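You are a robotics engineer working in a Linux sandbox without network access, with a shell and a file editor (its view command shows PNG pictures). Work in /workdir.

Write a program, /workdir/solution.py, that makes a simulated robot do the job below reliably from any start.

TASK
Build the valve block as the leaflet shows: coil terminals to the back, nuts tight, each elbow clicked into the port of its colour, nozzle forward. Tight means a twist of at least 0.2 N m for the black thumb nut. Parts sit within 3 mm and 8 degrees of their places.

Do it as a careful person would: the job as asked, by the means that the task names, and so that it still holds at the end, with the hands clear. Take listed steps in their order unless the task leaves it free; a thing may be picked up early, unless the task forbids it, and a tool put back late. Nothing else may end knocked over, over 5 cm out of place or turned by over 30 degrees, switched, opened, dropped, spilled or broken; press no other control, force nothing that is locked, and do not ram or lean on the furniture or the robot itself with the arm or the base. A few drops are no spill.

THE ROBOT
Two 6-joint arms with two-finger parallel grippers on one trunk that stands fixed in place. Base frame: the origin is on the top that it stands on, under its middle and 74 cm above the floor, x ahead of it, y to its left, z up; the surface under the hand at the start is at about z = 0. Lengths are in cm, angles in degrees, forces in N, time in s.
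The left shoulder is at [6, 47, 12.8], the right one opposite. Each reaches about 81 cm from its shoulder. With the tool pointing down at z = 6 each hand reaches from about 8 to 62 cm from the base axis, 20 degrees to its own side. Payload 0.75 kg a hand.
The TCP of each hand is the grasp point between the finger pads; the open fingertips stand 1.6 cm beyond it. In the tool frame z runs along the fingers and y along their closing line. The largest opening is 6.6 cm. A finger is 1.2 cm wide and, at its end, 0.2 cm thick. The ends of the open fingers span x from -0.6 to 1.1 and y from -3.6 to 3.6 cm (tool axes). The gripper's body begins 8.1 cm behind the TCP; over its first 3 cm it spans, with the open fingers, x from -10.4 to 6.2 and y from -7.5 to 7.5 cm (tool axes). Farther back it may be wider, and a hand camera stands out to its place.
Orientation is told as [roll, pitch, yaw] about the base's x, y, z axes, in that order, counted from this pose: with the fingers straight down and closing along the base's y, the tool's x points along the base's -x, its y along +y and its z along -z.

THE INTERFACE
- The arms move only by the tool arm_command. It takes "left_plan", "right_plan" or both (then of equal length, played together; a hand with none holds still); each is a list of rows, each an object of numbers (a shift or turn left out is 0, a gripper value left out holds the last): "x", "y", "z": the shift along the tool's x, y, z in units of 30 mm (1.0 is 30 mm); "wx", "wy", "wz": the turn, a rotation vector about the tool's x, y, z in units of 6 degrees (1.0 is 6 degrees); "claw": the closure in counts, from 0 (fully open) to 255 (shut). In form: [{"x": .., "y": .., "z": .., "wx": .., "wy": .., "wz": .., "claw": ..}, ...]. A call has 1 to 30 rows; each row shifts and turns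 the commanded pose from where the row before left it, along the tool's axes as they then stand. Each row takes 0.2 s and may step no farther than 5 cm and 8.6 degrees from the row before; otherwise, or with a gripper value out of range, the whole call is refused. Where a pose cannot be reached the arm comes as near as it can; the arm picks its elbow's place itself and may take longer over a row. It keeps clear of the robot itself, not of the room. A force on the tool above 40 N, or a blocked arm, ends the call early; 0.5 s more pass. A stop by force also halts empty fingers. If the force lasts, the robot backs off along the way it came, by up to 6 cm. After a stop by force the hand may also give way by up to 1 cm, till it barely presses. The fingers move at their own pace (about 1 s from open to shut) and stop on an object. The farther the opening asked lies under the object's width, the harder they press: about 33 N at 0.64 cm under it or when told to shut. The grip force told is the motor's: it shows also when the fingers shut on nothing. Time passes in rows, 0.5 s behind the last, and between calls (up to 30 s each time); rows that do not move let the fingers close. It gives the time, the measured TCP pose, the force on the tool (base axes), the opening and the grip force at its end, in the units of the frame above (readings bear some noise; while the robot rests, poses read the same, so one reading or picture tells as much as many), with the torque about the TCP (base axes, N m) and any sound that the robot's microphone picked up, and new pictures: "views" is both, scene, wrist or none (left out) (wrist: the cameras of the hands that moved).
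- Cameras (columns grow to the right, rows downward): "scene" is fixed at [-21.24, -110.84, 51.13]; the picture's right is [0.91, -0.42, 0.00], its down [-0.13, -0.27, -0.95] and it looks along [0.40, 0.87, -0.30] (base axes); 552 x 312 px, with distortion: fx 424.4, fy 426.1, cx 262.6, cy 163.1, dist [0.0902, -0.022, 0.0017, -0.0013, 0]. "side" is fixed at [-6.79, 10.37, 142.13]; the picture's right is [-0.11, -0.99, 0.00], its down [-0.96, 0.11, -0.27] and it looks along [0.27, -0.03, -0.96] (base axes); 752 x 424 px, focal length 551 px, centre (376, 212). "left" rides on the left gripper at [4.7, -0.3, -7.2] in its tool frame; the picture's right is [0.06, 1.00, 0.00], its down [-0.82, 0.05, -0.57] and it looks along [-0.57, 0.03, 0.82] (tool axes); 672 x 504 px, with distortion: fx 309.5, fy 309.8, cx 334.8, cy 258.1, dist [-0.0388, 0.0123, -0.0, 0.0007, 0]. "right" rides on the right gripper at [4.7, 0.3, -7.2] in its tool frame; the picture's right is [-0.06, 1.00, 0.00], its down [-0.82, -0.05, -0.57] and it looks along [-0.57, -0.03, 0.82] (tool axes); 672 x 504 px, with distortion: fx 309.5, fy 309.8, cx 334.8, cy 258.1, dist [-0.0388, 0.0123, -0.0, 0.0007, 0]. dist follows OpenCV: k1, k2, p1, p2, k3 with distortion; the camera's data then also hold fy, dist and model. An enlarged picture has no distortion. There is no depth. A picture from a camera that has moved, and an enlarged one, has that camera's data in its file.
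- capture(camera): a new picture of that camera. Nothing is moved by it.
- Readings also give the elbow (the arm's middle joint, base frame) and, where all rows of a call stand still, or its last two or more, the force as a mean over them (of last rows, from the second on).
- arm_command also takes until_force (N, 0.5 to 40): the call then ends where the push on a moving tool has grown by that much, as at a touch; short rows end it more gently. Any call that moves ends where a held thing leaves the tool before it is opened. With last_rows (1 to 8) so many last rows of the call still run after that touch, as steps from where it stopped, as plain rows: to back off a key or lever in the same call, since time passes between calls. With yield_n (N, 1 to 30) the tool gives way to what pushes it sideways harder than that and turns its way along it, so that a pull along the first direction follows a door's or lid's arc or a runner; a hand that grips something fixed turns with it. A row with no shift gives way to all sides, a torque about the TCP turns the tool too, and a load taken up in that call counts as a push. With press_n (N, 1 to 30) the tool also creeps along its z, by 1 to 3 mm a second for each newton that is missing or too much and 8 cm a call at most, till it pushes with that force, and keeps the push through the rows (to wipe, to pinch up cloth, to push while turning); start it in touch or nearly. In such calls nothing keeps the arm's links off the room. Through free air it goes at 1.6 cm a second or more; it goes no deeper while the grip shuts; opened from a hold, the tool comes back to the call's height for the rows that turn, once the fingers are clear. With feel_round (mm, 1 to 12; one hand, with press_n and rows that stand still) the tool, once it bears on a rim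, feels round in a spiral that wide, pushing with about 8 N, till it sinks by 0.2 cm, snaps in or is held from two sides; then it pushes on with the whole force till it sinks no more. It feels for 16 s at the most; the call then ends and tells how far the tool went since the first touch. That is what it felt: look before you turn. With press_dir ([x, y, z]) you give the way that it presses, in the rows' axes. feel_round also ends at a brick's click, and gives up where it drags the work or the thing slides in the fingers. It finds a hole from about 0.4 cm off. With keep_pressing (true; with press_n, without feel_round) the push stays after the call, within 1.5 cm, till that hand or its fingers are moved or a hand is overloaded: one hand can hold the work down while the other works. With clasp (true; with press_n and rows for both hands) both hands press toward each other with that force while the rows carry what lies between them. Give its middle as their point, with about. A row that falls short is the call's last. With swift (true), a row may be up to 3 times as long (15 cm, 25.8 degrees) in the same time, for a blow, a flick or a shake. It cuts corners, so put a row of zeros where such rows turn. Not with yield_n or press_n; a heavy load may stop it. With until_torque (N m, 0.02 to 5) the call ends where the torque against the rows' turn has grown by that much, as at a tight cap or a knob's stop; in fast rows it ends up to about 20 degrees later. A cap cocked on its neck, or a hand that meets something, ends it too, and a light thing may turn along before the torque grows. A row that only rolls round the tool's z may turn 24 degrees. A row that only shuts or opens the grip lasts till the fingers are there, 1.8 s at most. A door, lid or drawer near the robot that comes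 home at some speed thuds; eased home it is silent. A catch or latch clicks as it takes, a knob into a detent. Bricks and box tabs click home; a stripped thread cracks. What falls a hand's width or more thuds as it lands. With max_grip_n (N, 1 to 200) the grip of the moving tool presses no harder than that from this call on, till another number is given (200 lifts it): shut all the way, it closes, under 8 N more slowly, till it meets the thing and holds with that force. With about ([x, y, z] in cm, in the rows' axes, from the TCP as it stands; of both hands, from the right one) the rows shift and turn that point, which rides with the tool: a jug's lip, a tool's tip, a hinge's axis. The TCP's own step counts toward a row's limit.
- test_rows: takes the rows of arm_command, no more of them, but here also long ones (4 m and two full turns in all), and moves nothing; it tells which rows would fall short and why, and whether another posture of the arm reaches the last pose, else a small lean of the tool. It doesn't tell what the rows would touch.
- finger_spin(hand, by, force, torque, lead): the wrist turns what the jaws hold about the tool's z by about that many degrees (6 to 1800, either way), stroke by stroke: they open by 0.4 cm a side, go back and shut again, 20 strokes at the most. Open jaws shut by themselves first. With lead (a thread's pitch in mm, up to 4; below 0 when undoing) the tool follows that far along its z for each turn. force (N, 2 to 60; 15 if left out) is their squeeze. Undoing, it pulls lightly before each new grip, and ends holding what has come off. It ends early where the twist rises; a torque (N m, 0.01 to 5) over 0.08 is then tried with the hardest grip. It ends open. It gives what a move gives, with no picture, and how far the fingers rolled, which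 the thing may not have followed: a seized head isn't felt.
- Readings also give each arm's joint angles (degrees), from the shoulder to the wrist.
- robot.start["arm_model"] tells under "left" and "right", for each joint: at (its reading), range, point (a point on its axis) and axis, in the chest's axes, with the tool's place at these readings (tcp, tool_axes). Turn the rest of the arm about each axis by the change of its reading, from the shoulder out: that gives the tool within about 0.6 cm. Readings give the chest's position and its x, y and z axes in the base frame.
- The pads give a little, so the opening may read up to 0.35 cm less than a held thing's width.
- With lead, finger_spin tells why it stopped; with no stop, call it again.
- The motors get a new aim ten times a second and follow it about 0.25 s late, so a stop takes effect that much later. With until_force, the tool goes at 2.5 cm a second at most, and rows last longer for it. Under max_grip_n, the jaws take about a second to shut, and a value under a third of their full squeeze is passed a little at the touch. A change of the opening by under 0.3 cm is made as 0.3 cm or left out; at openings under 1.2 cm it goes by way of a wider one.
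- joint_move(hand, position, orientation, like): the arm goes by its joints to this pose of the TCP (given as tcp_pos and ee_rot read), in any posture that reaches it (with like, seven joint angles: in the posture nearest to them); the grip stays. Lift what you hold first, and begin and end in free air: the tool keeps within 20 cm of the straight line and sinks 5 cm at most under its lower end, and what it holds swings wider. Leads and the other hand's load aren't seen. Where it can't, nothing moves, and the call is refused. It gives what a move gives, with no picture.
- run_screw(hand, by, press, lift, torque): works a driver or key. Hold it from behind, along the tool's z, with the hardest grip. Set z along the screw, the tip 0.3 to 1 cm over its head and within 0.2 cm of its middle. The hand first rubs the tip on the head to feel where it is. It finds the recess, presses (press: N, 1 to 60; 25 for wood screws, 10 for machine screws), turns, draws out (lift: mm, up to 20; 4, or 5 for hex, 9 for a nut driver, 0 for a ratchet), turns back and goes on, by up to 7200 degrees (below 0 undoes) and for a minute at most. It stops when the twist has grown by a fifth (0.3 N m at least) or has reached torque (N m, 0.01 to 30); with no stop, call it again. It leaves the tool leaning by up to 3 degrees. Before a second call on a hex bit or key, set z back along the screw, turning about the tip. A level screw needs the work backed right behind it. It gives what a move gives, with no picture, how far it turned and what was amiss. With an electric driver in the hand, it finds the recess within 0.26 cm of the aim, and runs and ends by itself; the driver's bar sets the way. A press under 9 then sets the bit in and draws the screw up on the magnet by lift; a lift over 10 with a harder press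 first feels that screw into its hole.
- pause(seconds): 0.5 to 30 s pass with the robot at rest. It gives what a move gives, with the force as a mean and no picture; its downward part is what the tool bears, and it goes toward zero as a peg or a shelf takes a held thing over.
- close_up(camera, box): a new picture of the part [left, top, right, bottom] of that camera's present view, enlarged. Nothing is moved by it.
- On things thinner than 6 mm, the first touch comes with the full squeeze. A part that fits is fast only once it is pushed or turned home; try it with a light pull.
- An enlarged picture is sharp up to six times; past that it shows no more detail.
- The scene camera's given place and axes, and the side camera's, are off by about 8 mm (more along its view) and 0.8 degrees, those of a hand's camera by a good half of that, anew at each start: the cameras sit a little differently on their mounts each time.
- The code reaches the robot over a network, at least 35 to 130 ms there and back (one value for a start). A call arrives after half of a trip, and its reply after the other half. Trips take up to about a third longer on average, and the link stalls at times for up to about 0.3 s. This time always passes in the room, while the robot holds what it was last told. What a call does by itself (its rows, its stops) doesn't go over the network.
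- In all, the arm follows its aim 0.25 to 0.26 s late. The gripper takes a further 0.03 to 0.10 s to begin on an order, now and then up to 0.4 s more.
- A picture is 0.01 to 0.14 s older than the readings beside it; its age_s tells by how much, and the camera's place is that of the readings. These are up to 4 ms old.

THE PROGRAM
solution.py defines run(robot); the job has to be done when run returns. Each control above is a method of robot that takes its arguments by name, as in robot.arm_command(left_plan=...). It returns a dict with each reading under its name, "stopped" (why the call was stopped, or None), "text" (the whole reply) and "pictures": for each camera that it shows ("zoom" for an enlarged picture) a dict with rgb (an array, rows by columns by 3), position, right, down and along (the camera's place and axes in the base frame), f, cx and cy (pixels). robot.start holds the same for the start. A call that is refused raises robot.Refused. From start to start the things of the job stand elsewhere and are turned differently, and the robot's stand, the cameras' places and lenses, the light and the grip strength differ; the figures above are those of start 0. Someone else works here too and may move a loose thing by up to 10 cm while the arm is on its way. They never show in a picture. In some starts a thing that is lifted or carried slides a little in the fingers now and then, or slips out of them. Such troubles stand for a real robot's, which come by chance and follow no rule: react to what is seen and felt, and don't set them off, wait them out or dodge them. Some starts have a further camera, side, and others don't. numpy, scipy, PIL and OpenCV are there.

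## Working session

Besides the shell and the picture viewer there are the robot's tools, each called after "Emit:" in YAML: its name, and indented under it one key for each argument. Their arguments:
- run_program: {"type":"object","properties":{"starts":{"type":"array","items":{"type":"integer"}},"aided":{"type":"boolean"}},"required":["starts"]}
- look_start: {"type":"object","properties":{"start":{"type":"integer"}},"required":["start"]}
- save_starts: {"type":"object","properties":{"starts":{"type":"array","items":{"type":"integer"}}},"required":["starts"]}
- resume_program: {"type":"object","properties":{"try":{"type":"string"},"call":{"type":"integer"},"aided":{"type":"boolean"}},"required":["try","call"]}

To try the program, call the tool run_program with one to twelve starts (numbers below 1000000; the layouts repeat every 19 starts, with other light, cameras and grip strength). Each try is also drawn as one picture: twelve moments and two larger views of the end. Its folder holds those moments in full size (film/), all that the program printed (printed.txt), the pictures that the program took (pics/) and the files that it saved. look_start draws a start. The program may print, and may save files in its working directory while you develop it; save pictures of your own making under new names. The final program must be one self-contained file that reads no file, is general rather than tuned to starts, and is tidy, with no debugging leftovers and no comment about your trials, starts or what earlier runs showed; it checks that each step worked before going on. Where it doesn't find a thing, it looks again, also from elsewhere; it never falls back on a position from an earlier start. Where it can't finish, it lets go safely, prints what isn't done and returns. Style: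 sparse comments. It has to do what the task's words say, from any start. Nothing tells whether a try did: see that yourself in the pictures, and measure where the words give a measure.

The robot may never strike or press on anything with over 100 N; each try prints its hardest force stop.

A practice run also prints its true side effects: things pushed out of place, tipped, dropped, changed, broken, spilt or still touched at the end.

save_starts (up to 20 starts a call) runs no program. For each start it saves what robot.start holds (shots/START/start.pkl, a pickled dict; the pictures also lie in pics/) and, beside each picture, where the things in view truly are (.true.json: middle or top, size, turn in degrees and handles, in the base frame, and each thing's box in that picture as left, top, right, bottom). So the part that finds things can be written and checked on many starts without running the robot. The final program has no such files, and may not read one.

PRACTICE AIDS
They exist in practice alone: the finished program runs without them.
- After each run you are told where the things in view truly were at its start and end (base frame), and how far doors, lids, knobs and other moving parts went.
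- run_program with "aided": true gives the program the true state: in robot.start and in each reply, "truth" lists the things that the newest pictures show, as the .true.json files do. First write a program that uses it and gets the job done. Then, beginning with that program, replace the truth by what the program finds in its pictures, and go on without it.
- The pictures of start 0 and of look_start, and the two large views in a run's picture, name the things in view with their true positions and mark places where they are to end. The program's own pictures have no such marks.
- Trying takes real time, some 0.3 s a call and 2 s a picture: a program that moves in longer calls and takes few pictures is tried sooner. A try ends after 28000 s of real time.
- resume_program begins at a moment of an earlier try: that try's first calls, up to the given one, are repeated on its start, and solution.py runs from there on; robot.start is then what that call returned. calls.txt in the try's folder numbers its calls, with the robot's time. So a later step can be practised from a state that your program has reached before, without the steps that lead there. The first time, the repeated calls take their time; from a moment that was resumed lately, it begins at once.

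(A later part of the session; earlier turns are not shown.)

Emit:
run_program:
  starts: [0,3,5,11,12,13,15,16,17,18]

```text
start 0: the program ran to its end; ended at 842 s after 560 calls; force stops 0; side effects: none; picture: runs/038_start0/film.png
truly, at the start (base frame, cm): valve plunger middle [29.2, 14.9, 1.4], turned 38.0 degrees; valve coil middle [49.2, -6.2, 1.4], turned -152.0 degrees; valve plunger middle [48.5, 14.1, 1.4], turned -91.0 degrees; valve coil middle [55.4, 30.0, 1.4], turned 125.0 degrees; valve plunger middle [29.8, 37.2, 1.4], turned -23.0 degrees; valve coil middle [35.8, 22.6, 1.4], turned -157.0 degrees; valve plunger middle [17.1, 24.6, 1.4], turned 27.0 degrees; valve coil middle [38.7, 38.6, 1.4], turned -12.0 degrees; clamp bar middle [30.1, -8.4, 0.5], turned -101.0 degrees; red hose elbow middle [62.5, -23.8, 0.8], turned 105.0 degrees; yellow hose elbow middle [57.6, -23.6, 0.8], turned 4.0 degrees; green hose elbow middle [49.3, -12.8, 0.8], turned -136.0 degrees; blue hose elbow middle [53.6, -31.9, 0.8], turned -179.0 degrees; black thumb nut middle [49.4, 7.1, 0.8], turned -166.0 degrees; black thumb nut middle [40.1, -23.9, 0.8], turned -166.0 degrees; air manifold middle [41.4, 0.0, 4.6], turned -90.0 degrees
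truly, at the end (base frame, cm): valve coil middle [42.0, -2.6, 4.8], turned -92.0 degrees; valve coil middle [42.1, 5.3, 4.6], turned -90.0 degrees; valve coil middle [42.0, -6.6, 5.0], turned -90.0 degrees; valve coil middle [42.1, 1.3, 4.7], turned -91.0 degrees; clamp bar middle [41.8, -0.6, 6.7], turned -91.0 degrees; red hose elbow middle [62.5, -23.8, 0.8], turned 105.0 degrees; yellow hose elbow middle [57.6, -23.6, 0.8], turned 4.0 degrees; green hose elbow middle [49.3, -12.8, 0.8], turned -136.0 degrees; blue hose elbow middle [53.6, -31.9, 0.8], turned -179.0 degrees; black thumb nut middle [41.9, 9.0, 7.4], turned -162.0 degrees; black thumb nut middle [41.8, -10.1, 8.7], turned 138.0 degrees
560 calls; 7 events: 154 plunger slipped out of fingers; 523 nut does not get tight; 535 nut does not get tight; 546 nut does not get tight; 557 nut does not get tight; 557 NOT DONE nut does not get tight

start 3: the program ran to its end; ended at 1383 s after 861 calls; force stops 3, the hardest at 40 N; side effects: none; picture: runs/038_start3/film.png
truly, at the start (base frame, cm): valve plunger middle [42.4, 28.8, 1.4], turned -81.0 degrees; valve coil middle [49.4, 19.6, 1.4], turned -127.0 degrees; valve plunger middle [53.3, 41.0, 1.4], turned -23.0 degrees; valve coil middle [38.6, 34.8, 1.4], turned -4.0 degrees; valve plunger middle [31.3, 29.0, 1.4], turned 172.0 degrees; valve coil middle [38.1, 27.2, 1.4], turned 130.0 degrees; valve plunger middle [17.5, 18.5, 1.4], turned -102.0 degrees; valve coil middle [27.9, 36.9, 1.4], turned -19.0 degrees; clamp bar middle [27.4, 13.6, 0.5], turned -108.0 degrees; red hose elbow middle [43.6, -34.1, 0.8], turned 86.0 degrees; yellow hose elbow middle [30.8, -19.8, 0.8], turned 28.0 degrees; green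 hose elbow middle [53.1, -20.9, 0.8], turned -142.0 degrees; blue hose elbow middle [39.2, -11.6, 0.8], turned -59.0 degrees; black thumb nut middle [23.6, -2.1, 0.8], turned -142.0 degrees; black thumb nut middle [38.6, -19.1, 0.8], turned -71.0 degrees; air manifold middle [41.4, 10.0, 4.6], turned -90.0 degrees
truly, at the end (base frame, cm): valve plunger middle [41.9, 4.0, 4.4], turned -101.0 degrees; valve coil middle [42.2, 8.0, 4.4], turned -92.0 degrees; valve plunger middle [41.9, 8.0, 4.4], turned -58.0 degrees; valve coil middle [42.2, 16.0, 4.4], turned -90.0 degrees; valve plunger middle [41.9, 16.0, 4.4], turned -159.0 degrees; valve coil middle [42.2, 4.0, 4.4], turned -91.0 degrees; valve plunger middle [41.9, 12.0, 4.4], turned -74.0 degrees; valve coil middle [42.2, 12.0, 4.4], turned -91.0 degrees; clamp bar middle [41.9, 10.0, 6.2], turned -90.0 degrees; red hose elbow middle [37.8, 16.0, 3.3], turned -90.0 degrees; yellow hose elbow middle [37.8, 12.2, 3.3], turned -104.0 degrees; green hose elbow middle [37.9, 7.6, 3.4], turned -63.0 degrees; blue hose elbow middle [37.8, 4.0, 3.3], turned -90.0 degrees; black thumb nut middle [41.9, 19.6, 7.4], turned 92.0 degrees; black thumb nut middle [41.9, 0.4, 7.5], turned -49.0 degrees; air manifold middle [41.4, 10.0, 4.6], turned -90.0 degrees
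861 calls; 2 events: 671 left arm did not get to its pose; 673 left arm did not get to its pose

start 5: the program ran to its end; ended at 1205 s after 816 calls; force stops 0; side effects: none; picture: runs/038_start5/film.png
truly, at the start (base frame, cm): valve plunger middle [39.7, 38.0, 1.4], turned 118.0 degrees; valve coil middle [17.7, 13.8, 1.4], turned 175.0 degrees; valve plunger middle [33.0, 18.8, 1.4], turned 83.0 degrees; valve coil middle [22.9, 20.9, 1.4], turned -107.0 degrees; valve plunger middle [44.3, 31.7, 1.4], turned 67.0 degrees; valve coil middle [13.0, 22.7, 1.4], turned -112.0 degrees; valve plunger middle [26.6, 26.7, 1.4], turned -78.0 degrees; valve coil middle [19.7, 35.6, 1.4], turned -82.0 degrees; clamp bar middle [35.2, 5.3, 0.5], turned -86.0 degrees; red hose elbow middle [38.7, -36.3, 0.8], turned 170.0 degrees; yellow hose elbow middle [42.9, -22.6, 0.8], turned 72.0 degrees; green hose elbow middle [32.5, -12.1, 1.0], turned 90.0 degrees; blue hose elbow middle [28.5, -25.8, 0.8], turned -34.0 degrees; black thumb nut middle [9.6, -1.7, 0.8], turned 81.0 degrees; black thumb nut middle [13.2, -19.8, 0.8], turned 85.0 degrees; air manifold middle [26.4, 5.0, 4.6], turned -90.0 degrees
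truly, at the end (base frame, cm): valve coil middle [27.1, -1.0, 4.4], turned -89.0 degrees; valve coil middle [27.1, 6.9, 4.4], turned -91.0 degrees; valve coil middle [27.1, 10.9, 4.4], turned -90.0 degrees; valve coil middle [27.1, 3.0, 4.4], turned -90.0 degrees; clamp bar middle [26.8, 4.9, 6.2], turned -90.0 degrees; red hose elbow middle [22.8, 11.0, 3.3], turned -90.0 degrees; yellow hose elbow middle [22.8, 7.0, 3.3], turned -90.0 degrees; green hose elbow middle [22.8, 3.0, 3.3], turned -90.0 degrees; blue hose elbow middle [22.8, -1.0, 3.3], turned -90.0 degrees; black thumb nut middle [26.9, -4.6, 7.5], turned 31.0 degrees; black thumb nut middle [26.9, 14.6, 7.4], turned 141.0 degrees; hex bolt middle [46.5, -46.7, 0.9], turned -89.0 degrees; air fitting middle [43.2, 57.2, 1.2], turned -94.0 degrees; parts bin middle [50.0, -50.0, 4.3], turned -88.0 degrees; hex bolt middle [51.1, -46.5, 0.9], turned -89.0 degrees; hex bolt middle [53.2, -46.4, 0.9], turned -86.0 degrees
816 calls; 2 events: 235 gone; 686 green elbow is not where it was

start 11: the program ran to its end; ended at 1616 s after 1078 calls; force stops 0; side effects: none; picture: runs/038_start11/film.png
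truly, at the start (base frame, cm): valve plunger middle [46.6, 35.0, 1.4], turned 166.0 degrees; valve coil middle [32.8, 16.5, 1.4], turned -161.0 degrees; valve plunger middle [23.9, 20.2, 1.4], turned -64.0 degrees; valve coil middle [32.2, 22.2, 1.4], turned -75.0 degrees; valve plunger middle [11.1, 15.8, 1.4], turned -144.0 degrees; valve coil middle [18.7, 17.0, 1.4], turned -76.0 degrees; valve plunger middle [17.4, 11.7, 1.4], turned 18.0 degrees; valve coil middle [22.9, 28.6, 1.4], turned -31.0 degrees; clamp bar middle [18.1, -6.4, 0.5], turned -86.0 degrees; red hose elbow middle [27.1, -29.5, 0.8], turned 86.0 degrees; yellow hose elbow middle [35.9, -47.6, 0.8], turned 169.0 degrees; green hose elbow middle [48.3, -38.1, 0.8], turned 111.0 degrees; blue hose elbow middle [31.5, -17.6, 0.8], turned 78.0 degrees; black thumb nut middle [47.3, -27.0, 0.8], turned -124.0 degrees; black thumb nut middle [20.2, -42.9, 0.8], turned -84.0 degrees; leaflet middle [48.3, 11.1, 13.3], turned -94.0 degrees
truly, at the end (base frame, cm): valve plunger middle [32.0, -6.0, 4.4], turned 126.0 degrees; valve coil middle [32.2, -6.0, 4.4], turned -90.0 degrees; valve plunger middle [31.9, -2.0, 4.4], turned -40.0 degrees; valve coil middle [32.1, -2.0, 4.4], turned -91.0 degrees; valve plunger middle [31.9, 2.0, 4.4], turned 144.0 degrees; valve coil middle [32.1, 6.0, 4.4], turned -91.0 degrees; valve plunger middle [31.9, 5.9, 4.4], turned 101.0 degrees; valve coil middle [32.1, 2.0, 4.4], turned -91.0 degrees; clamp bar middle [31.9, 0.0, 6.2], turned -90.0 degrees; red hose elbow middle [27.8, 6.0, 3.3], turned -89.0 degrees; yellow hose elbow middle [27.8, 2.0, 3.3], turned -90.0 degrees; green hose elbow middle [27.8, -2.0, 3.3], turned -90.0 degrees; blue hose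 elbow middle [27.8, -6.0, 3.3], turned -90.0 degrees; black thumb nut middle [31.9, 9.6, 7.4], turned 151.0 degrees; black thumb nut middle [31.9, -9.6, 7.5], turned -139.0 degrees; air fitting middle [48.2, 52.2, 1.2], turned -94.0 degrees
1078 calls; 0 events:

start 12: the program ran to its end; ended at 1371 s after 848 calls; force stops 0; side effects: none; picture: runs/038_start12/film.png
truly, at the start (base frame, cm): valve plunger middle [29.1, 14.9, 1.4], turned -174.0 degrees; valve coil middle [35.5, 22.7, 1.4], turned -91.0 degrees; valve plunger middle [42.1, 38.4, 1.4], turned -35.0 degrees; valve coil middle [36.4, 28.0, 1.4], turned -83.0 degrees; valve plunger middle [26.1, -1.2, 1.4], turned -63.0 degrees; valve coil middle [19.9, 18.1, 1.4], turned -13.0 degrees; valve coil middle [29.4, 31.1, 1.4], turned -64.0 degrees; clamp bar middle [49.7, 5.1, 0.5], turned 88.0 degrees; red hose elbow middle [60.9, -20.1, 0.8], turned 148.0 degrees; yellow hose elbow middle [53.2, -18.0, 0.8], turned -28.0 degrees; green hose elbow middle [54.7, -31.6, 0.8], turned -46.0 degrees; blue hose elbow middle [60.9, -30.6, 0.8], turned 100.0 degrees; black thumb nut middle [28.6, -15.9, 0.8], turned 71.0 degrees; black thumb nut middle [35.1, -20.3, 0.8], turned -163.0 degrees; air manifold middle [41.4, 0.0, 4.6], turned -90.0 degrees; leaflet middle [64.1, 10.7, 13.3], turned -91.0 degrees
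truly, at the end (base frame, cm): valve coil middle [42.2, -2.1, 4.4], turned -91.0 degrees; valve coil middle [42.2, -6.0, 4.4], turned -90.0 degrees; valve coil middle [42.1, 2.0, 4.4], turned -90.0 degrees; valve coil middle [42.1, 6.0, 4.4], turned -91.0 degrees; clamp bar middle [41.9, 0.0, 6.2], turned 90.0 degrees; red hose elbow middle [37.8, 6.0, 3.3], turned -90.0 degrees; yellow hose elbow middle [37.8, 2.0, 3.3], turned -90.0 degrees; green hose elbow middle [37.8, -2.0, 3.3], turned -90.0 degrees; blue hose elbow middle [37.8, -6.0, 3.3], turned -90.0 degrees; black thumb nut middle [41.9, -9.6, 7.5], turned 74.0 degrees; black thumb nut middle [41.9, 9.6, 7.4], turned -1.0 degrees
848 calls; 0 events:

start 13: the program ran to its end; ended at 1332 s after 845 calls; force stops 0; side effects: none; picture: runs/038_start13/film.png
truly, at the start (base frame, cm): valve plunger middle [33.6, 23.0, 1.4], turned -9.0 degrees; valve coil middle [50.4, 6.9, 1.4], turned 153.0 degrees; valve plunger middle [35.6, 30.2, 1.4], turned -109.0 degrees; valve coil middle [20.8, 29.8, 1.4], turned -65.0 degrees; valve plunger middle [28.4, 17.8, 1.4], turned 58.0 degrees; valve coil middle [22.1, 19.1, 1.4], turned -130.0 degrees; valve plunger middle [26.9, 9.4, 1.4], turned 103.0 degrees; valve coil middle [28.8, 37.9, 1.4], turned -91.0 degrees; clamp bar middle [32.1, 0.9, 0.5], turned -96.0 degrees; red hose elbow middle [32.0, -33.7, 0.8], turned 83.0 degrees; yellow hose elbow middle [58.5, -39.9, 0.8], turned -7.0 degrees; green hose elbow middle [48.0, -38.2, 0.8], turned -28.0 degrees; blue hose elbow middle [24.4, -15.8, 0.8], turned 7.0 degrees; black thumb nut middle [30.4, -22.8, 0.8], turned 110.0 degrees; black thumb nut middle [50.4, -5.5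, 0.8], turned -9.0 degrees; air manifold middle [41.4, 0.0, 4.6], turned -90.0 degrees
truly, at the end (base frame, cm): valve coil middle [42.1, 6.0, 4.4], turned -90.0 degrees; valve coil middle [42.1, 1.9, 4.4], turned -90.0 degrees; valve coil middle [42.1, -2.0, 4.4], turned -89.0 degrees; valve coil middle [42.1, -6.0, 4.4], turned -89.0 degrees; clamp bar middle [41.9, 0.0, 6.2], turned -90.0 degrees; red hose elbow middle [37.8, 6.0, 3.3], turned -90.0 degrees; yellow hose elbow middle [37.8, 2.0, 3.3], turned -90.0 degrees; green hose elbow middle [37.8, -2.0, 3.3], turned -90.0 degrees; blue hose elbow middle [37.8, -6.0, 3.3], turned -90.0 degrees; black thumb nut middle [41.9, -9.6, 7.5], turned 69.0 degrees; black thumb nut middle [41.9, 9.6, 7.4], turned 91.0 degrees
845 calls; 0 events:

start 15: the program ran to its end; ended at 1401 s after 901 calls; force stops 0; side effects: none; picture: runs/038_start15/film.png
truly, at the start (base frame, cm): valve plunger middle [17.6, 27.1, 1.4], turned -7.0 degrees; valve coil middle [35.4, 9.6, 1.4], turned 160.0 degrees; valve plunger middle [27.6, 33.4, 1.4], turned 138.0 degrees; valve coil middle [35.5, 15.4, 1.4], turned 8.0 degrees; valve plunger middle [28.0, 44.8, 1.4], turned 132.0 degrees; valve coil middle [28.4, 20.8, 1.4], turned 4.0 degrees; valve plunger middle [4.8, 10.0, 1.4], turned -45.0 degrees; valve coil middle [26.4, 28.2, 1.4], turned 143.0 degrees; clamp bar middle [12.0, 10.3, 0.5], turned -92.0 degrees; red hose elbow middle [36.6, -20.4, 0.8], turned 35.0 degrees; yellow hose elbow middle [34.2, -3.7, 0.8], turned -54.0 degrees; green hose elbow middle [35.1, -10.9, 0.8], turned 96.0 degrees; blue hose elbow middle [38.1, -29.8, 0.8], turned -120.0 degrees; black thumb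 nut middle [9.9, -6.8, 0.8], turned 139.0 degrees; black thumb nut middle [19.7, -12.4, 0.8], turned 163.0 degrees; air manifold middle [26.4, 5.0, 4.6], turned -90.0 degrees
truly, at the end (base frame, cm): valve plunger middle [26.9, 11.0, 4.4], turned 47.0 degrees; valve coil middle [27.1, 7.0, 4.4], turned -90.0 degrees; valve plunger middle [26.8, -1.0, 4.4], turned 151.0 degrees; valve coil middle [27.1, -1.0, 4.4], turned -89.0 degrees; valve plunger middle [26.8, 7.0, 4.4], turned 124.0 degrees; valve coil middle [27.1, 3.0, 4.4], turned -90.0 degrees; valve coil middle [27.1, 11.0, 4.4], turned -89.0 degrees; clamp bar middle [26.9, 5.0, 6.2], turned 90.0 degrees; red hose elbow middle [22.8, 11.0, 3.3], turned -90.0 degrees; yellow hose elbow middle [22.8, 7.0, 3.3], turned -90.0 degrees; green hose elbow middle [22.8, 3.0, 3.3], turned -90.0 degrees; blue hose elbow middle [22.8, -1.0, 3.3], turned -90.0 degrees; black thumb nut middle [26.9, -4.6, 7.5], turned 142.0 degrees; black thumb nut middle [26.9, 14.6, 7.4], turned 20.0 degrees; hex bolt middle [46.5, -46.7, 0.9], turned -89.0 degrees; parts bin middle [50.0, -50.0, 4.3], turned -88.0 degrees
901 calls; 4 events: 182 gone; 248 gone; 260 coil is not where it was; 798 STUCK

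start 16: the program ran to its end; ended at 1517 s after 1161 calls; force stops 0; side effects: none; picture: runs/038_start16/film.png
truly, at the start (base frame, cm): valve plunger middle [37.0, 40.2, 1.4], turned -171.0 degrees; valve coil middle [46.0, 17.4, 1.4], turned -151.0 degrees; valve plunger middle [44.6, 1.7, 1.4], turned 127.0 degrees; valve coil middle [47.4, 33.7, 1.4], turned -107.0 degrees; valve plunger middle [39.9, 36.0, 1.4], turned -128.0 degrees; valve coil middle [26.6, 31.0, 1.4], turned 82.0 degrees; valve plunger middle [28.1, 23.6, 1.4], turned -89.0 degrees; valve coil middle [28.0, 41.3, 1.4], turned 174.0 degrees; clamp bar middle [24.4, 4.2, 0.5], turned -113.0 degrees; red hose elbow middle [54.5, -32.9, 0.8], turned -141.0 degrees; yellow hose elbow middle [35.1, -12.3, 0.8], turned 112.0 degrees; green hose elbow middle [41.7, -29.1, 2.2], turned -90.0 degrees; blue hose elbow middle [41.7, -20.3, 2.2], turned -90.0 degrees; black thumb nut middle [28.7, -17.3, 0.8], turned 112.0 degrees; black thumb nut middle [21.6, -29.4, 0.8], turned 15.0 degrees; air manifold middle [36.4, 5.0, 4.6], turned -90.0 degrees
truly, at the end (base frame, cm): valve plunger middle [36.9, -1.0, 4.4], turned -175.0 degrees; valve coil middle [37.2, 7.0, 4.4], turned -90.0 degrees; valve plunger middle [36.9, 7.0, 4.4], turned 165.0 degrees; valve coil middle [37.2, 3.0, 4.4], turned -91.0 degrees; valve plunger middle [36.9, 3.0, 4.4], turned -142.0 degrees; valve coil middle [37.1, 11.0, 4.4], turned -89.0 degrees; valve plunger middle [36.9, 11.0, 4.4], turned -51.0 degrees; valve coil middle [28.3, 38.3, 1.5], turned -167.0 degrees; clamp bar middle [24.4, 4.2, 0.5], turned -113.0 degrees; red hose elbow middle [54.5, -32.9, 0.8], turned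 -141.0 degrees; yellow hose elbow middle [35.1, -12.3, 0.8], turned 112.0 degrees; green hose elbow middle [41.7, -29.1, 2.2], turned -90.0 degrees; blue hose elbow middle [41.7, -20.3, 2.2], turned -90.0 degrees; black thumb nut middle [28.7, -17.3, 0.8], turned 112.0 degrees; black thumb nut middle [21.6, -29.4, 0.8], turned 15.0 degrees; hex bolt middle [56.5, -46.7, 0.9], turned -89.0 degrees
1161 calls; 17 events: 249 coil is not where it was; 268 left arm did not get to its pose; 290 left arm did not get to its pose; 303 coil is not where it was; 306 gone; 1159 NOT DONE gave up on coil: no coil is in

start 17: the program ran to its end; ended at 1998 s after 1377 calls; force stops 0; side effects: none; picture: runs/038_start17/film.png
truly, at the start (base frame, cm): valve plunger middle [22.1, 24.0, 1.4], turned -155.0 degrees; valve coil middle [17.7, 19.5, 1.4], turned 103.0 degrees; valve plunger middle [25.3, 21.7, 1.4], turned -151.0 degrees; valve coil middle [21.1, 31.4, 1.4], turned -85.0 degrees; valve plunger middle [9.1, 31.1, 1.4], turned 173.0 degrees; valve coil middle [4.7, 19.2, 1.4], turned -149.0 degrees; valve plunger middle [51.3, 38.0, 1.4], turned -59.0 degrees; valve coil middle [20.3, 37.2, 1.4], turned -28.0 degrees; clamp bar middle [0.0, -15.6, 0.5], turned -34.0 degrees; red hose elbow middle [27.0, -14.8, 0.8], turned 168.0 degrees; yellow hose elbow middle [46.7, -19.9, 0.8], turned -81.0 degrees; green hose elbow middle [25.2, -28.5, 0.8], turned -123.0 degrees; blue hose elbow middle [31.7, -20.3, 2.2], turned -90.0 degrees; black thumb nut middle [26.1, -22.3, 0.8], turned -52.0 degrees; black thumb nut middle [21.1, -41.5, 0.8], turned -174.0 degrees; air manifold middle [26.4, 5.0, 4.6], turned -90.0 degrees
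truly, at the end (base frame, cm): valve coil middle [27.2, 3.0, 4.4], turned -90.0 degrees; valve coil middle [27.2, 7.0, 4.4], turned -90.0 degrees; valve plunger middle [26.9, 11.0, 4.4], turned -163.0 degrees; valve coil middle [27.2, -1.0, 4.4], turned -89.0 degrees; valve plunger middle [26.9, -1.0, 4.4], turned -33.0 degrees; valve coil middle [27.1, 11.0, 4.4], turned -90.0 degrees; clamp bar middle [26.8, 5.0, 6.2], turned -90.0 degrees; red hose elbow middle [40.3, -28.2, 0.8], turned 158.0 degrees; yellow hose elbow middle [22.8, 7.0, 3.3], turned -90.0 degrees; green hose elbow middle [22.8, 3.0, 3.3], turned -90.0 degrees; blue hose elbow middle [22.8, -1.0, 3.3], turned -90.0 degrees; black thumb nut middle [26.9, 14.6, 7.4], turned 107.0 degrees; black thumb nut middle [26.9, -4.6, 7.5], turned 175.0 degrees; hex bolt middle [46.5, -46.7, 0.9], turned -89.0 degrees; air fitting middle [43.2, 57.2, 1.2], turned -94.0 degrees; parts bin middle [50.0, -50.0, 4.3], turned -88.0 degrees
1377 calls; 9 events: 212 gone; 509 nut does not get tight; 1051 no red elbow is in sight; 1131 no red elbow is in sight; 1215 no grasp brings red elbow to its seat; 1375 NOT DONE gave up on red elbow: no red el

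start 18: the program ran to its end; ended at 1371 s after 898 calls; force stops 0; side effects: none; picture: runs/038_start18/film.png
truly, at the start (base frame, cm): valve plunger middle [10.5, 20.3, 1.4], turned -61.0 degrees; valve coil middle [19.5, 21.9, 1.4], turned 44.0 degrees; valve plunger middle [28.7, 11.3, 1.4], turned 133.0 degrees; valve coil middle [39.7, 27.6, 1.4], turned -136.0 degrees; valve plunger middle [23.5, 35.2, 1.4], turned 153.0 degrees; valve coil middle [4.5, 12.2, 1.4], turned -140.0 degrees; valve plunger middle [29.5, -6.3, 1.4], turned -28.0 degrees; valve coil middle [12.2, 31.6, 1.4], turned -138.0 degrees; clamp bar middle [8.0, -5.1, 0.5], turned -87.0 degrees; red hose elbow middle [26.2, -17.4, 1.3], turned 163.0 degrees; yellow hose elbow middle [29.4, -11.8, 0.8], turned 5.0 degrees; green hose elbow middle [35.8, -26.0, 0.8], turned 5.0 degrees; blue hose elbow middle [20.9, -24.2, 0.8], turned -69.0 degrees; black thumb nut middle [13.7, -0.8, 0.8], turned 53.0 degrees; black thumb nut middle [12.2, -28.9, 0.8], turned 102.0 degrees; leaflet middle [44.5, 1.2, 13.3], turned -89.0 degrees
truly, at the end (base frame, cm): valve plunger middle [21.9, -2.0, 4.4], turned -81.0 degrees; valve coil middle [22.1, 1.9, 4.4], turned -90.0 degrees; valve plunger middle [21.9, 5.9, 4.4], turned 168.0 degrees; valve coil middle [22.1, 6.0, 4.4], turned -89.0 degrees; valve plunger middle [21.9, 2.0, 4.4], turned 169.0 degrees; valve coil middle [22.1, -6.0, 4.4], turned -90.0 degrees; valve plunger middle [21.9, -6.0, 4.4], turned -125.0 degrees; valve coil middle [22.1, -2.1, 4.4], turned -90.0 degrees; clamp bar middle [21.9, 0.0, 6.2], turned -90.0 degrees; red hose elbow middle [17.8, 6.0, 3.3], turned -90.0 degrees; yellow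 hose elbow middle [17.8, 2.0, 3.3], turned -90.0 degrees; green hose elbow middle [17.8, -2.0, 3.3], turned -90.0 degrees; blue hose elbow middle [17.8, -6.0, 3.3], turned -89.0 degrees; black thumb nut middle [21.9, -9.6, 7.5], turned 73.0 degrees; black thumb nut middle [21.9, 9.6, 7.4], turned 140.0 degrees; air fitting middle [38.2, 52.2, 1.2], turned -94.0 degrees
898 calls; 3 events: 409 gone; 415 gone; 421 gone
```

```bash
cd /workdir/dev; wc -l *.py; cat mk.sh; cat ../sl.sh; ls /workdir/runs | tail -20
```

```text
   135 a_geo.py
   157 b2_things.py
    82 b_shape.py
    50 ba1.py
    57 ba2.py
    32 ba3.py
    75 c2_find.py
   198 c_view.py
    20 cal1.py
    45 d2_ground.py
   260 d_arm.py
    16 dbg.py
    42 dims.py
    30 dims2.py
    15 e1.py
    19 e2.py
    41 e3.py
    51 e4.py
    79 e_data.py
    22 e_probe.py
     6 ed.py
   152 f_bench.py
   123 g_plan.py
   440 h_job.py
    64 kin.py
    53 off.py
    79 spy.py
    13 t1.py
    14 t10.py
    13 t11.py
    16 t12.py
    10 t13.py
    11 t14.py
    25 t15.py
     9 t16.py
     5 t17.py
     8 t18.py
    11 t19.py
    17 t2.py
    16 t20.py
    10 t21.py
    11 t22.py
    16 t23.py
    17 t24.py
    11 t25.py
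    15 t26.py
    16 t27.py
    24 t28.py
    10 t29.py
    21 t3.py
    11 t30.py
    19 t31.py
     6 t32.py
    14 t33.py
    23 t4.py
    17 t5.py
    12 t6.py
    16 t7.py
     8 t8.py
    25 t9.py
    43 vis0.py
    27 x1.py
    18 x2.py
    37 x3.py
    25 x4.py
  2963 total
#!/bin/bash
# usage: mk.sh '{"steps":2,"resume":"/workdir/runs/X/cpN.pkl"}'
cd /workdir/dev; echo "${1:-{\}}" > opt.json; cat a_geo.py b_shape.py b2_things.py c_view.py c2_find.py d_arm.py d2_ground.py f_bench.py g_plan.py h_job.py $2 spy.py > ../solution.py; cd ..; python3 -c "import solution"; rm -rf __pycache__
#!/bin/bash
# sl.sh run from to pattern width
awk -v a=$2 -v b=$3 '{n=($1=="#")?$2:$1; if (n>=a && n<=b) print}' /workdir/runs/$1*/spy.txt | grep -E "${4:-#}" | sed -E 's/advance>//; s/arm_command //; s/>play>play//; s/follow>follow//; s/np.float64//g; s/  +/ /g; s/; the commanded pose is now the measured one//' | cut -c1-${5:-200}
036_start8
036_start9
037_start12
037_start14
037_start18
037_start2
037_start3
037_start4
037_start8
037_start9
038_start0
038_start11
038_start12
038_start13
038_start15
038_start16
038_start17
038_start18
038_start3
038_start5
```

```bash
cd /workdir/dev; cat h_job.py
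```

```text
# ---------------------------------------------------------------- the job

SURVEY = [(22, 14, 0, 0), (38, 22, 0, 0), (48, 38, 0, 0), (27, 40, 0, 0), (14, 30, 0, 15), (9, 16, -5, 25)]
ASPECTS = [(0, 0, 0, 20), (35, -15, 0, 17), (-40, 10, 15, 17), (-85, 0, 0, 19), (0, -25, -15, 16), (-20, -10, 30, 18)]
LOOKS = np.array([rz(yaw) @ ry(pitch) @ rx(roll) @ DOWN for yaw in range(-180, 180, 20)
                  for pitch in range(-30, 46, 15) for roll in range(-30, 31, 15)])


class Job:
    def __init__(self, robot):
        self.robot, self.arms = robot, [Arm(robot, 'left'), Arm(robot, 'right')]
        self.bench = Bench([arm.chain.shoulder for arm in self.arms])
        self.ground, self.tried, self.tight, self.trouble = Ground([], 24), [], 0, None

    def park(self, arm):
        goal = tool((24, 38 * arm.sign, 28))
        if norm((arm.pose - goal)[:3, 3]) > 4:
            arm.travel(goal, self.ground, WIDE)

    def use(self, arm):
        self.park(self.arms[arm is self.arms[0]])
        return arm

    def survey(self):
        views = []
        for arm in self.arms:
            for x, y, yaw, pitch in SURVEY:
                self.use(arm).travel(tool((x, y * arm.sign, 28), yaw * arm.sign, pitch), self.ground, WIDE)
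                views.append(arm.look())
        return views

    def calibrate(self, views):
        for view in views:
            self.bench.sight_block(view)
        for arm in self.arms:
            if arm.sightings:
                self.bench.block = arm.calibrate(self.bench.block, arm is self.arms[0])

    def circle_block(self, arm):
        """Looks at the block from several sides."""
        target = at(self.bench.block, (-1, 2 * arm.sign, TOP))
        sideways = rz(heading(target - arm.chain.shoulder))[:, 1]
        for yaw, pitch, roll, distance in ASPECTS:
            R = np.array([rot(-lean * sideways) @ rz(yaw * arm.sign) @ ry(k * pitch) @ rx(k * roll * arm.sign) @ DOWN
                          for k in (1, 0.6, 0.2) for lean in (0, 8, 16, 24)])
            poses = frame(target - R @ at(arm.mount, (0, -0.35 * distance, distance)), R)
            for pose in poses[np.isfinite(arm.strain(poses)) & self.ground.free(poses, WIDE)][:1]:
                self.use(arm).travel(pose, self.ground, WIDE)
                yield arm.look()

    def prepare(self):
        """Finds the block, calibrates both arms on it and maps the bench."""
        for arm in self.arms:
            arm.move(arm.within_reach(raised(arm.pose, max(28 - arm.pose[2, 3], 0.1))))
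        views = self.survey()
        for view in views:
            if self.bench.block is None:
                self.bench.find_block(find_rings(view))
        if self.bench.block is None:
            raise Trouble('the manifold is not in sight')
        self.calibrate(views)
        self.bench.chart([view.arm.register(view) for view in views])
        self.ground = self.bench.ground(floor=4)
        for arm in self.arms:
            for view in self.circle_block(arm):
                self.calibrate([view])
                views.append(view)
            arm.sight_fingers([view for view in views if view.arm is arm][2:5])
        self.bench.chart([view.arm.register(view) for view in views])
        self.bench.update(views)
        self.ground = self.bench.ground(floor=3)

    def view(self, point, distance=17):
        """A picture down on a point, from the arm that gets there best."""
        options = []
        for arm in self.arms:
            ray = at(arm.mount, (0, -0.25 * distance, distance))
            poses = frame(point - LOOKS @ ray, LOOKS)
            slant = 1 + (LOOKS @ (ray - arm.mount[:3, 3]))[:, 2] / distance
            cost = arm.strain(poses) + 10 * slant + np.abs(arm.joints(poses)[0] - arm.q).max(1) / 150
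            cost += 0.08 * (norm(point - arm.chain.shoulder) + np.where(self.ground.free(poses, WIDE), 0, np.inf))
            options += zip(cost, itertools.repeat(arm), poses)
        for cost, arm, pose in sorted(options, key=lambda option: option[0])[:60:3]:
            if np.isfinite(cost) and self.use(arm).travel(pose, self.ground, WIDE):
                return arm.look()
        raise Trouble('no view of the point %s' % point.round())

    def inspect(self, thing):
        """The part as a near look shows it, or None if it is not there."""
        self.bench.loose.remove(thing)
        view, kind = self.view(thing.middle), thing.kind
        self.bench.update([view], thing.middle, 6 + kind.radius)
        near = [other for other in self.bench.loose if other.kind is kind and norm(other.middle - thing.middle) < 3]
        if not near:
            note('gone', kind.name, thing.middle); show(view)
            self.bench.update([self.view(thing.middle, 28)], thing.middle, 14)
            return None
        thing, tried = near[0], []
        view = view.arm.look(thing.middle, np.clip(11 / kind.radius, 1, 4))
        for score, guess in thing.guesses:
            if len(tried) < 5 and all(norm(offset(guess, other)[3:]) > 40 for _, other in tried):
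                tried.append((score, guess))
        fits = [(score, Fit([view], kind.shape, guess, [0.5, 0.5, 0.1, 0.3, 0.3, 10], 0.4)) for score, guess in tried]
        _, best = max(fits, key=lambda pair: 2 * pair[0] + pair[1].score + kind.whiteness(view, pair[1].pose))
        note('inspect', kind.name, thing.middle, ' '.join('%.2f/%.2f/%.1f' % (s, f.score, kind.whiteness(view, f.pose)) for s, f in fits), best.moved); show(view, (kind.shape, best.pose))
        if best.score < 0.25:
            self.bench.loose.remove(thing)
            return None
        thing.pose = best.pose
        return thing

    def next_part(self, kind):
        def promise(thing):
            return thing.score - 0.2 * sum(norm(thing.middle - spot) < 2 for other, spot in self.tried if other is kind)

        surveys = 0
        for _ in range(10):
            things = [thing for thing in self.bench.loose if thing.kind is kind and promise(thing) > 0.4 - 0.3 * surveys]
            if things:
                thing = max(things, key=promise)
                thing = thing if thing.sure else self.inspect(thing)
                if thing:
                    self.tried.append((kind, thing.middle))
                    thing.sure = False
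                    return thing
            elif surveys < 2:
                surveys, self.bench.tumbled = surveys + 1, True
                self.bench.update(self.survey())
        raise Trouble('no %s is in sight' % kind.name)

    def pick(self, plan):
        thing, kind = plan.thing, plan.kind
        for arm, pose, grasp in plan.grasps():
            goal = pose @ grasp.hand
            opening = min(grasp.width + np.array([1.8, 1.4, 1]), key=lambda w: plan.ground.cramp(goal[None], w)[0])
            if self.use(arm).travel(goal @ BACK, self.ground, opening, [goal]):
                break
        note('pick', arm.side, 'cost', plan.cost, 'tilt', np.degrees(np.arccos(-goal[2, 2])), 'width', grasp.width, opening, grasp.lifts, grasp.square)
        view = arm.look(at(pose, kind.middle), np.clip(6 / kind.radius, 1, 4))
        fit = Fit([view], kind.shape, pose, [0.4, 0.4, 0.1, 0.3, 0.3, 5], 0.6)
        note('hover', fit.score, fit.moved); show(view, (kind.shape, fit.pose))
        if fit.score < 0.3:
            raise Trouble('the %s is not where it was' % kind.name)
        goal = raised(fit.pose @ grasp.hand, 0 if grasp.square else -0.15)
        near = goal @ frame((0, 0, at(grasp.hold, kind.points)[:, 2].min().clip(0, TIP) - TIP - 0.3))
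        arm.move(near)
        arm.settle(near, 0.15, 0.25, 1.5, 3, PAD)
        arm.move(goal, 0.3)
        arm.settle(goal, 0.2, 0.15, 1.5, 2, PAD)
        if arm.force[2] > 7:
            arm.push(3)
        miss = offset(goal, arm.pose)
        arm.grip(0)
        note('gripped', miss, arm.opening, grasp.width, arm.force)
        if arm.reply['stopped'] or not -0.4 < arm.opening - grasp.width < 0.2:
            arm.grip(opening)
            arm.move(arm.pose @ BACK)
            raise Trouble('the fingers did not get the %s' % kind.name)
        self.bench.loose.remove(thing)
        arm.load = Grasp(kind, grasp.hand @ twist(miss * (1, 0, 1, 0, 1, 0)), grasp.width, 0, grasp.lifts, grasp.square)
        arm.trail = [thing.middle]
        return arm

    def drag(self, arm, plan):
        _, pose = next(plan.destinations(arm))
        note('drag', offset(plan.thing.pose, pose))
        arm.move(raised(pose @ arm.load.hand, 0.2), 0.3)
        arm.check_grip()
        arm.release()
        arm.trail = []
        self.bench.loose.append(Thing(plan.kind, pose))

    def sight_load(self, arm):
        """Finds how the part lies between the fingers."""
        arm.check_grip()
        kind, hold = arm.load.kind, arm.load.hold
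        view = arm.look(at(arm.pose @ hold, kind.middle), np.clip(5 / kind.radius, 1, 4))
        if kind in ELBOWS.values():
            view.ignore(at(self.bench.block, loop(self.bench.port(kind), 1.3)))
        pads, spread = view.hand @ frame(PAD), [0.3, 0.03, 0.2, 0.5 if arm.load.square else 4, 3, 0.5]
        fit = Fit([view], kind.shape, view.hand @ hold, spread, 0.3, pads)
        if fit.score < 0.5:
            slides = [pads @ frame((x, 0, z), ry(tilt)) @ frame(-PAD) @ hold
                      for x, z in ((0, 0), (0.5, 0.3), (-0.5, -0.3)) for tilt in (0, 12, -12, 25, -25)]
            best = max((Fit([view], kind.shape, T, spread, 0.3, pads) for T in slides), key=lambda fit: fit.score)
            note('slid?', fit.score, best.score, offset(pads, best.pose @ inv(hold) @ frame(PAD)))
            fit = best if best.score > fit.score + 0.1 else fit
        for _ in range(3):
            if np.abs(fit.moved[:6] / spread).max() > 2:
                fit = Fit([view], kind.shape, fit.pose, spread, 0.3, pads)
        note('in hand', fit.score, fit.moved); show(view, (kind.shape, fit.pose))
        if fit.score > 0.25:
            arm.load.hand = inv(fit.pose) @ view.hand
        arm.trail = [at(arm.pose, PAD)]

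    def sight_place(self, view, place, pose):
        """The pose for the part, as this picture shows the block or the rack."""
        if place.fixture is None:
            return pose
        (shape, T), screens, load = place.fixture, view.screens, view.arm.load
        things = self.bench.built + self.bench.loose + ([Thing(load.kind, view.hand @ load.hold)] if load else [])
        view.screens = screens + [(thing.pose, solid) for thing in things for solid in thing.kind.shape.solids]
        fit = Fit([view], shape, T, [0.15, 0.15, 0.1, 0.3, 0.3, 0.5], 0.3, frame(pose[:3, 3]))
        view.screens = screens
        note('target', fit.score, fit.count, fit.moved); show(view, (shape, fit.pose))
        return fit.pose @ inv(T) @ pose if fit.score > 0.4 else pose

    def put(self, arm, plan, seats=True):
        load, kind = arm.load, plan.kind
        for _ in range(3):
            hand = load.hand
            for place, pose in plan.destinations(arm, seats):
                if arm.travel(raised(pose, place.depth + 1.5) @ hand, self.ground, then=[pose @ hand]):
                    break
            note('put', 'final' if place.final else 'stop', pose[:3, 3], place.depth, place.cost)
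            self.sight_load(arm)
            if norm(offset(hand, load.hand)[3:]) < 5:
                break
        self.placing = place, pose
        if place.depth:
            self.thread(arm, place, pose)
        else:
            arm.move(pose @ load.hand)
        clicks = place.final and kind in ELBOWS.values()
        if clicks:
            self.click(arm)
            self.bench.built.append(Thing(kind, pose))
            self.placing, arm.trail = None, []
        if place.depth:
            arm.push(2)
        arm.release()
        self.placing = None
        if not clicks and not self.confirm(arm, kind, place, pose):
            raise Trouble('the %s is not where it was put' % kind.name)
        arm.trail = []

    def sight_left(self, arm, kind, place, pose):
        """How high over its rest a part stands that was left at a place; None if it is not there."""
        for distance in None, 15:
            view = self.view(pose[:3, 3], distance) if distance else arm.look(at(pose, kind.middle), 1.5)
            rest = raised(self.sight_place(view, place, pose), -place.drop)
            if kind is PLUNGER and place.final:
                note('plugged', plugged(view, at(rest, (0, 0, 2.65)))); show(view)
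                if plugged(view, at(rest, (0, 0, 2.65))):
                    return 0
                continue
            fits = [Fit([view], kind.shape, raised(rest, dz), [0.1, 0.1, 0.3, 1, 1, 10], 0.4, frame(rest[:3, 3]))
                    for dz in {0, (place.drop + 0.4) * place.final}]
            fit = max(fits, key=lambda fit: fit.score)
            note('left', fit.score, fit.pose[2, 3] - rest[2, 3], fit.moved, [round(f.score, 2) for f in fits]); show(view, (kind.shape, fit.pose))
            if fit.score > 0.35:
                return fit.pose[2, 3] - rest[2, 3]
        return None

    def confirm(self, arm, kind, place, pose):
        """Looks whether the part stands at a place, and notes it as built in or as loose."""
        height = self.sight_left(arm, kind, place, pose)
        if height is None:
            return False
        if place.final and (kind is NUT or height < 0.3 and kind not in ELBOWS.values()):
            self.bench.built.append(Thing(kind, raised(pose, -place.drop)))
        else:
            self.bench.loose.append(Thing(kind, raised(pose, height * place.final - place.drop), sure=True))
        return True

    def thread(self, arm, place, pose):
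        """Gets the part into its hole or onto its pin, with a new look for each try."""
        for _ in range(3):
            aim = self.sight_place(arm.look(), place, pose)
            if self.insert(arm, aim @ arm.load.hand, place.depth):
                return
            arm.push(0)
            arm.move(raised(pose, place.depth + 1.5) @ arm.load.hand, 0.3)
            self.sight_load(arm)
        raise Trouble('the %s does not go in' % arm.load.kind.name)

    def insert(self, arm, goal, depth):
        """Lowers the part into or onto its seat. Where it bears on the rim, it is rubbed round till it sinks."""
        def height():
            return at(arm.pose, point)[2] - at(goal, point)[2]

        kind = arm.load.kind
        point = at(arm.load.hold, (0, 0, kind.points[:, 2].min()))
        arm.settle(raised(goal, height()), 0.3, 0.5, 1.5, 1, point)
        arm.move(raised(goal, depth + 0.7), 0.3)
        idle = np.clip(arm.force[2], -1, 4)
        arm.nudge(goal, point, height() - depth - 0.3)
        inside, stalls, log = False, 0, []
        for _ in range(30):
            start, push = height(), (12 if inside else 6) + stalls / 3
            arm.nudge(goal, point, np.clip((push + idle - arm.force[2]) * arm.give, -0.3, height() + 0.5))
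            arm.check_grip()
            log.append('%d: %.1f %.1f %.2f %.1f F%.0f;' % (stalls, *drift(goal, arm.pose, point) * (10, 10, 1), (height() - depth) * 10, arm.force[2] - idle))
            bearing = arm.force[2] - idle > 0.6 * push
            if height() < (min(0.4 + 0.12 * stalls, 0.7) if bearing and kind in ELBOWS.values() else 0.2):
                note('INSERTED', *log, height())
                return True
            if not inside and height() < depth - 0.35:
                inside, goal = True, frame((*drift(goal, arm.pose, point)[:2], 0)) @ goal
            if bearing and height() > start - 0.2:
                stalls += 1
                if stalls > 6:
                    break
                radius = 0.06 * stalls + 0.04
                arm.stir(point, radius, 6 * radius * (kind is BAR))
        note('STUCK', *log)
        return False

    def click(self, arm):
        for force in 14, 20, 25, 29, 32, 34, 36, 30, 35, 37:
            if force == 30:
                arm.stir(PAD, 0.1, 2)
            else:
                arm.push(force)
            note('push', force, arm.force, arm.pose[:3, 3])
            if 'snap' in arm.reply['text'] or 'click' in arm.reply['text']:
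                return
        arm.push(0)
        raise Trouble('the %s does not click' % arm.load.kind.name)

    def tighten(self, seat):
        """Tightens a nut with the arm that reaches it best. The hand leans no more than the reach needs."""
        pads, options = at(seat.pose, (0, 0, NUT_GRIP - NUT_START)), []
        for arm, lean in itertools.product(self.arms, np.arange(0, 9, 0.5)):
            hand = tool(pads, heading(pads - arm.chain.shoulder), -lean) @ frame((0, 0, -PAD[2]))
            options.append((arm.strain(hand) + lean + 20 * max(1.4 - arm.joints(hand)[1], 0), arm, hand))
        _, arm, hand = min(options, key=lambda option: option[0])
        note('tighten', arm.side, np.degrees(np.arccos(-hand[2, 2])), arm.joints(hand)[1])
        if not self.use(arm).travel(hand @ BACK, self.ground, NUT_OPEN):
            raise Trouble('the nut is out of reach')
        hand = self.sight_place(arm.look(), seat, hand)
        arm.move(hand, 0.3)
        tight = self.screw(arm, hand)
        arm.move(arm.pose @ BACK)
        height = self.sight_left(arm, NUT, seat, seat.pose)
        if not tight or height is not None and height > 0.4:
            raise Trouble('the nut does not get tight')

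    def screw(self, arm, hand):
        """Turns the nut down, stroke by stroke, till it withstands the torque twice."""
        def centre(tolerance):
            goal = hand @ frame(R=rz(heading((inv(hand) @ arm.pose)[:, 0])))
            arm.settle(goal, tolerance, tolerance, 2, 4, PAD)

        torque, bearing, (first, last) = 0.26, False, arm.limits[5]
        for _ in range(14):
            centre(0.4)
            arm.roll((0 if bearing else first) - arm.q[5], 23)
            centre(0.2)
            arm.grip(0)
            if abs(arm.opening - NUT.grasps[0].width) > 0.35:
                arm.grip(NUT_OPEN)
                break
            start = arm.q[5]
            arm.roll(*((115, 4) if bearing else (last - start, 12)), until_torque=torque)
            stopped, turned = arm.reply['stopped'] or '', arm.q[5] - start
            note('stroke', turned, arm.torque, arm.opening, (arm.pose - hand)[:3, 3], stopped[30:70])
            arm.push(0)
            arm.grip(NUT_OPEN)
            if bearing and 'torque' in stopped and turned < 45:
                return True
            if stopped and 'torque' not in stopped:
                torque = max(torque - 0.025, 0.21)
            bearing = bool(stopped)
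        return False

    def advance(self, kind):
        """Takes a part to its seat, or to where it can be grasped better."""
        self.placing = None
        self.plan = Plan(self.arms, self.bench, self.next_part(kind))
        self.ground = self.bench.ground(floor=3)
        arm = self.pick(self.plan)
        if arm.load.lifts:
            arm.move(arm.within_reach(raised(arm.pose, 3)))
            self.sight_load(arm)
            self.put(arm, self.plan)
        else:
            self.drag(arm, self.plan)

    def recover(self):
        """Puts down what a hand still holds, and looks for what it has lost."""
        for arm in self.arms:
            if arm.holding and arm.load.lifts:
                self.attempt(self.put, arm, self.plan, False)
            if arm.holding:
                arm.move(raised(arm.pose, min(2 - arm.pose[2, 3], 0.1)), 0.3, until_force=6)
                arm.release()
            if arm.trail:
                kind, trail = self.plan.kind, arm.trail + [at(arm.pose, PAD)]
                if arm.load:
                    arm.release()
                arm.trail, self.bench.tumbled = [], True
                if self.placing and self.confirm(arm, kind, *self.placing):
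                    continue
                for spot in np.linspace(trail[0], trail[-1], int(norm(trail[0] - trail[-1]) / 15 + 1.7)) * (1, 1, 0):
                    self.bench.update([self.view(spot, 26)], spot, 14)

    def attempt(self, step, *arguments):
        try:
            step(*arguments)
        except (Trouble, self.robot.Refused) as trouble:
            note('TROUBLE', trouble)
            self.trouble = trouble
            return False
        return True

    def fit_all(self, kinds):
        tries = dict.fromkeys(kinds, 0)
        while missing := [kind for kind in kinds if self.bench.vacancies(kind)]:
            kind = min(missing, key=lambda kind: tries[kind] // 6)
            if tries[kind] > 8 + 2 * kind.count:
                raise Trouble('gave up on the %s: %s' % (kind.name, self.trouble))
            tries[kind] += 1
            checkpoint(self, kind.name)
            if not self.attempt(self.advance, kind):
                self.attempt(self.recover)
            self.ground = self.bench.ground(floor=3)

    def build(self):
        for kind in PLUNGER, COIL, BAR, NUT:
            self.fit_all([kind])
        for seat in self.bench.seats(NUT)[self.tight:]:
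            checkpoint(self, 'tighten')
            if not any(self.attempt(self.tighten, seat) for _ in range(4)):
                raise self.trouble
            self.tight += 1
        self.fit_all(list(ELBOWS.values()))


def run(robot):
    job = resumed(robot)
    if job is None:
        job = Job(robot)
        job.prepare()
    if not job.attempt(job.build):
        note('NOT DONE', job.trouble)
    for arm in job.arms:
        job.attempt(job.park, arm)
```

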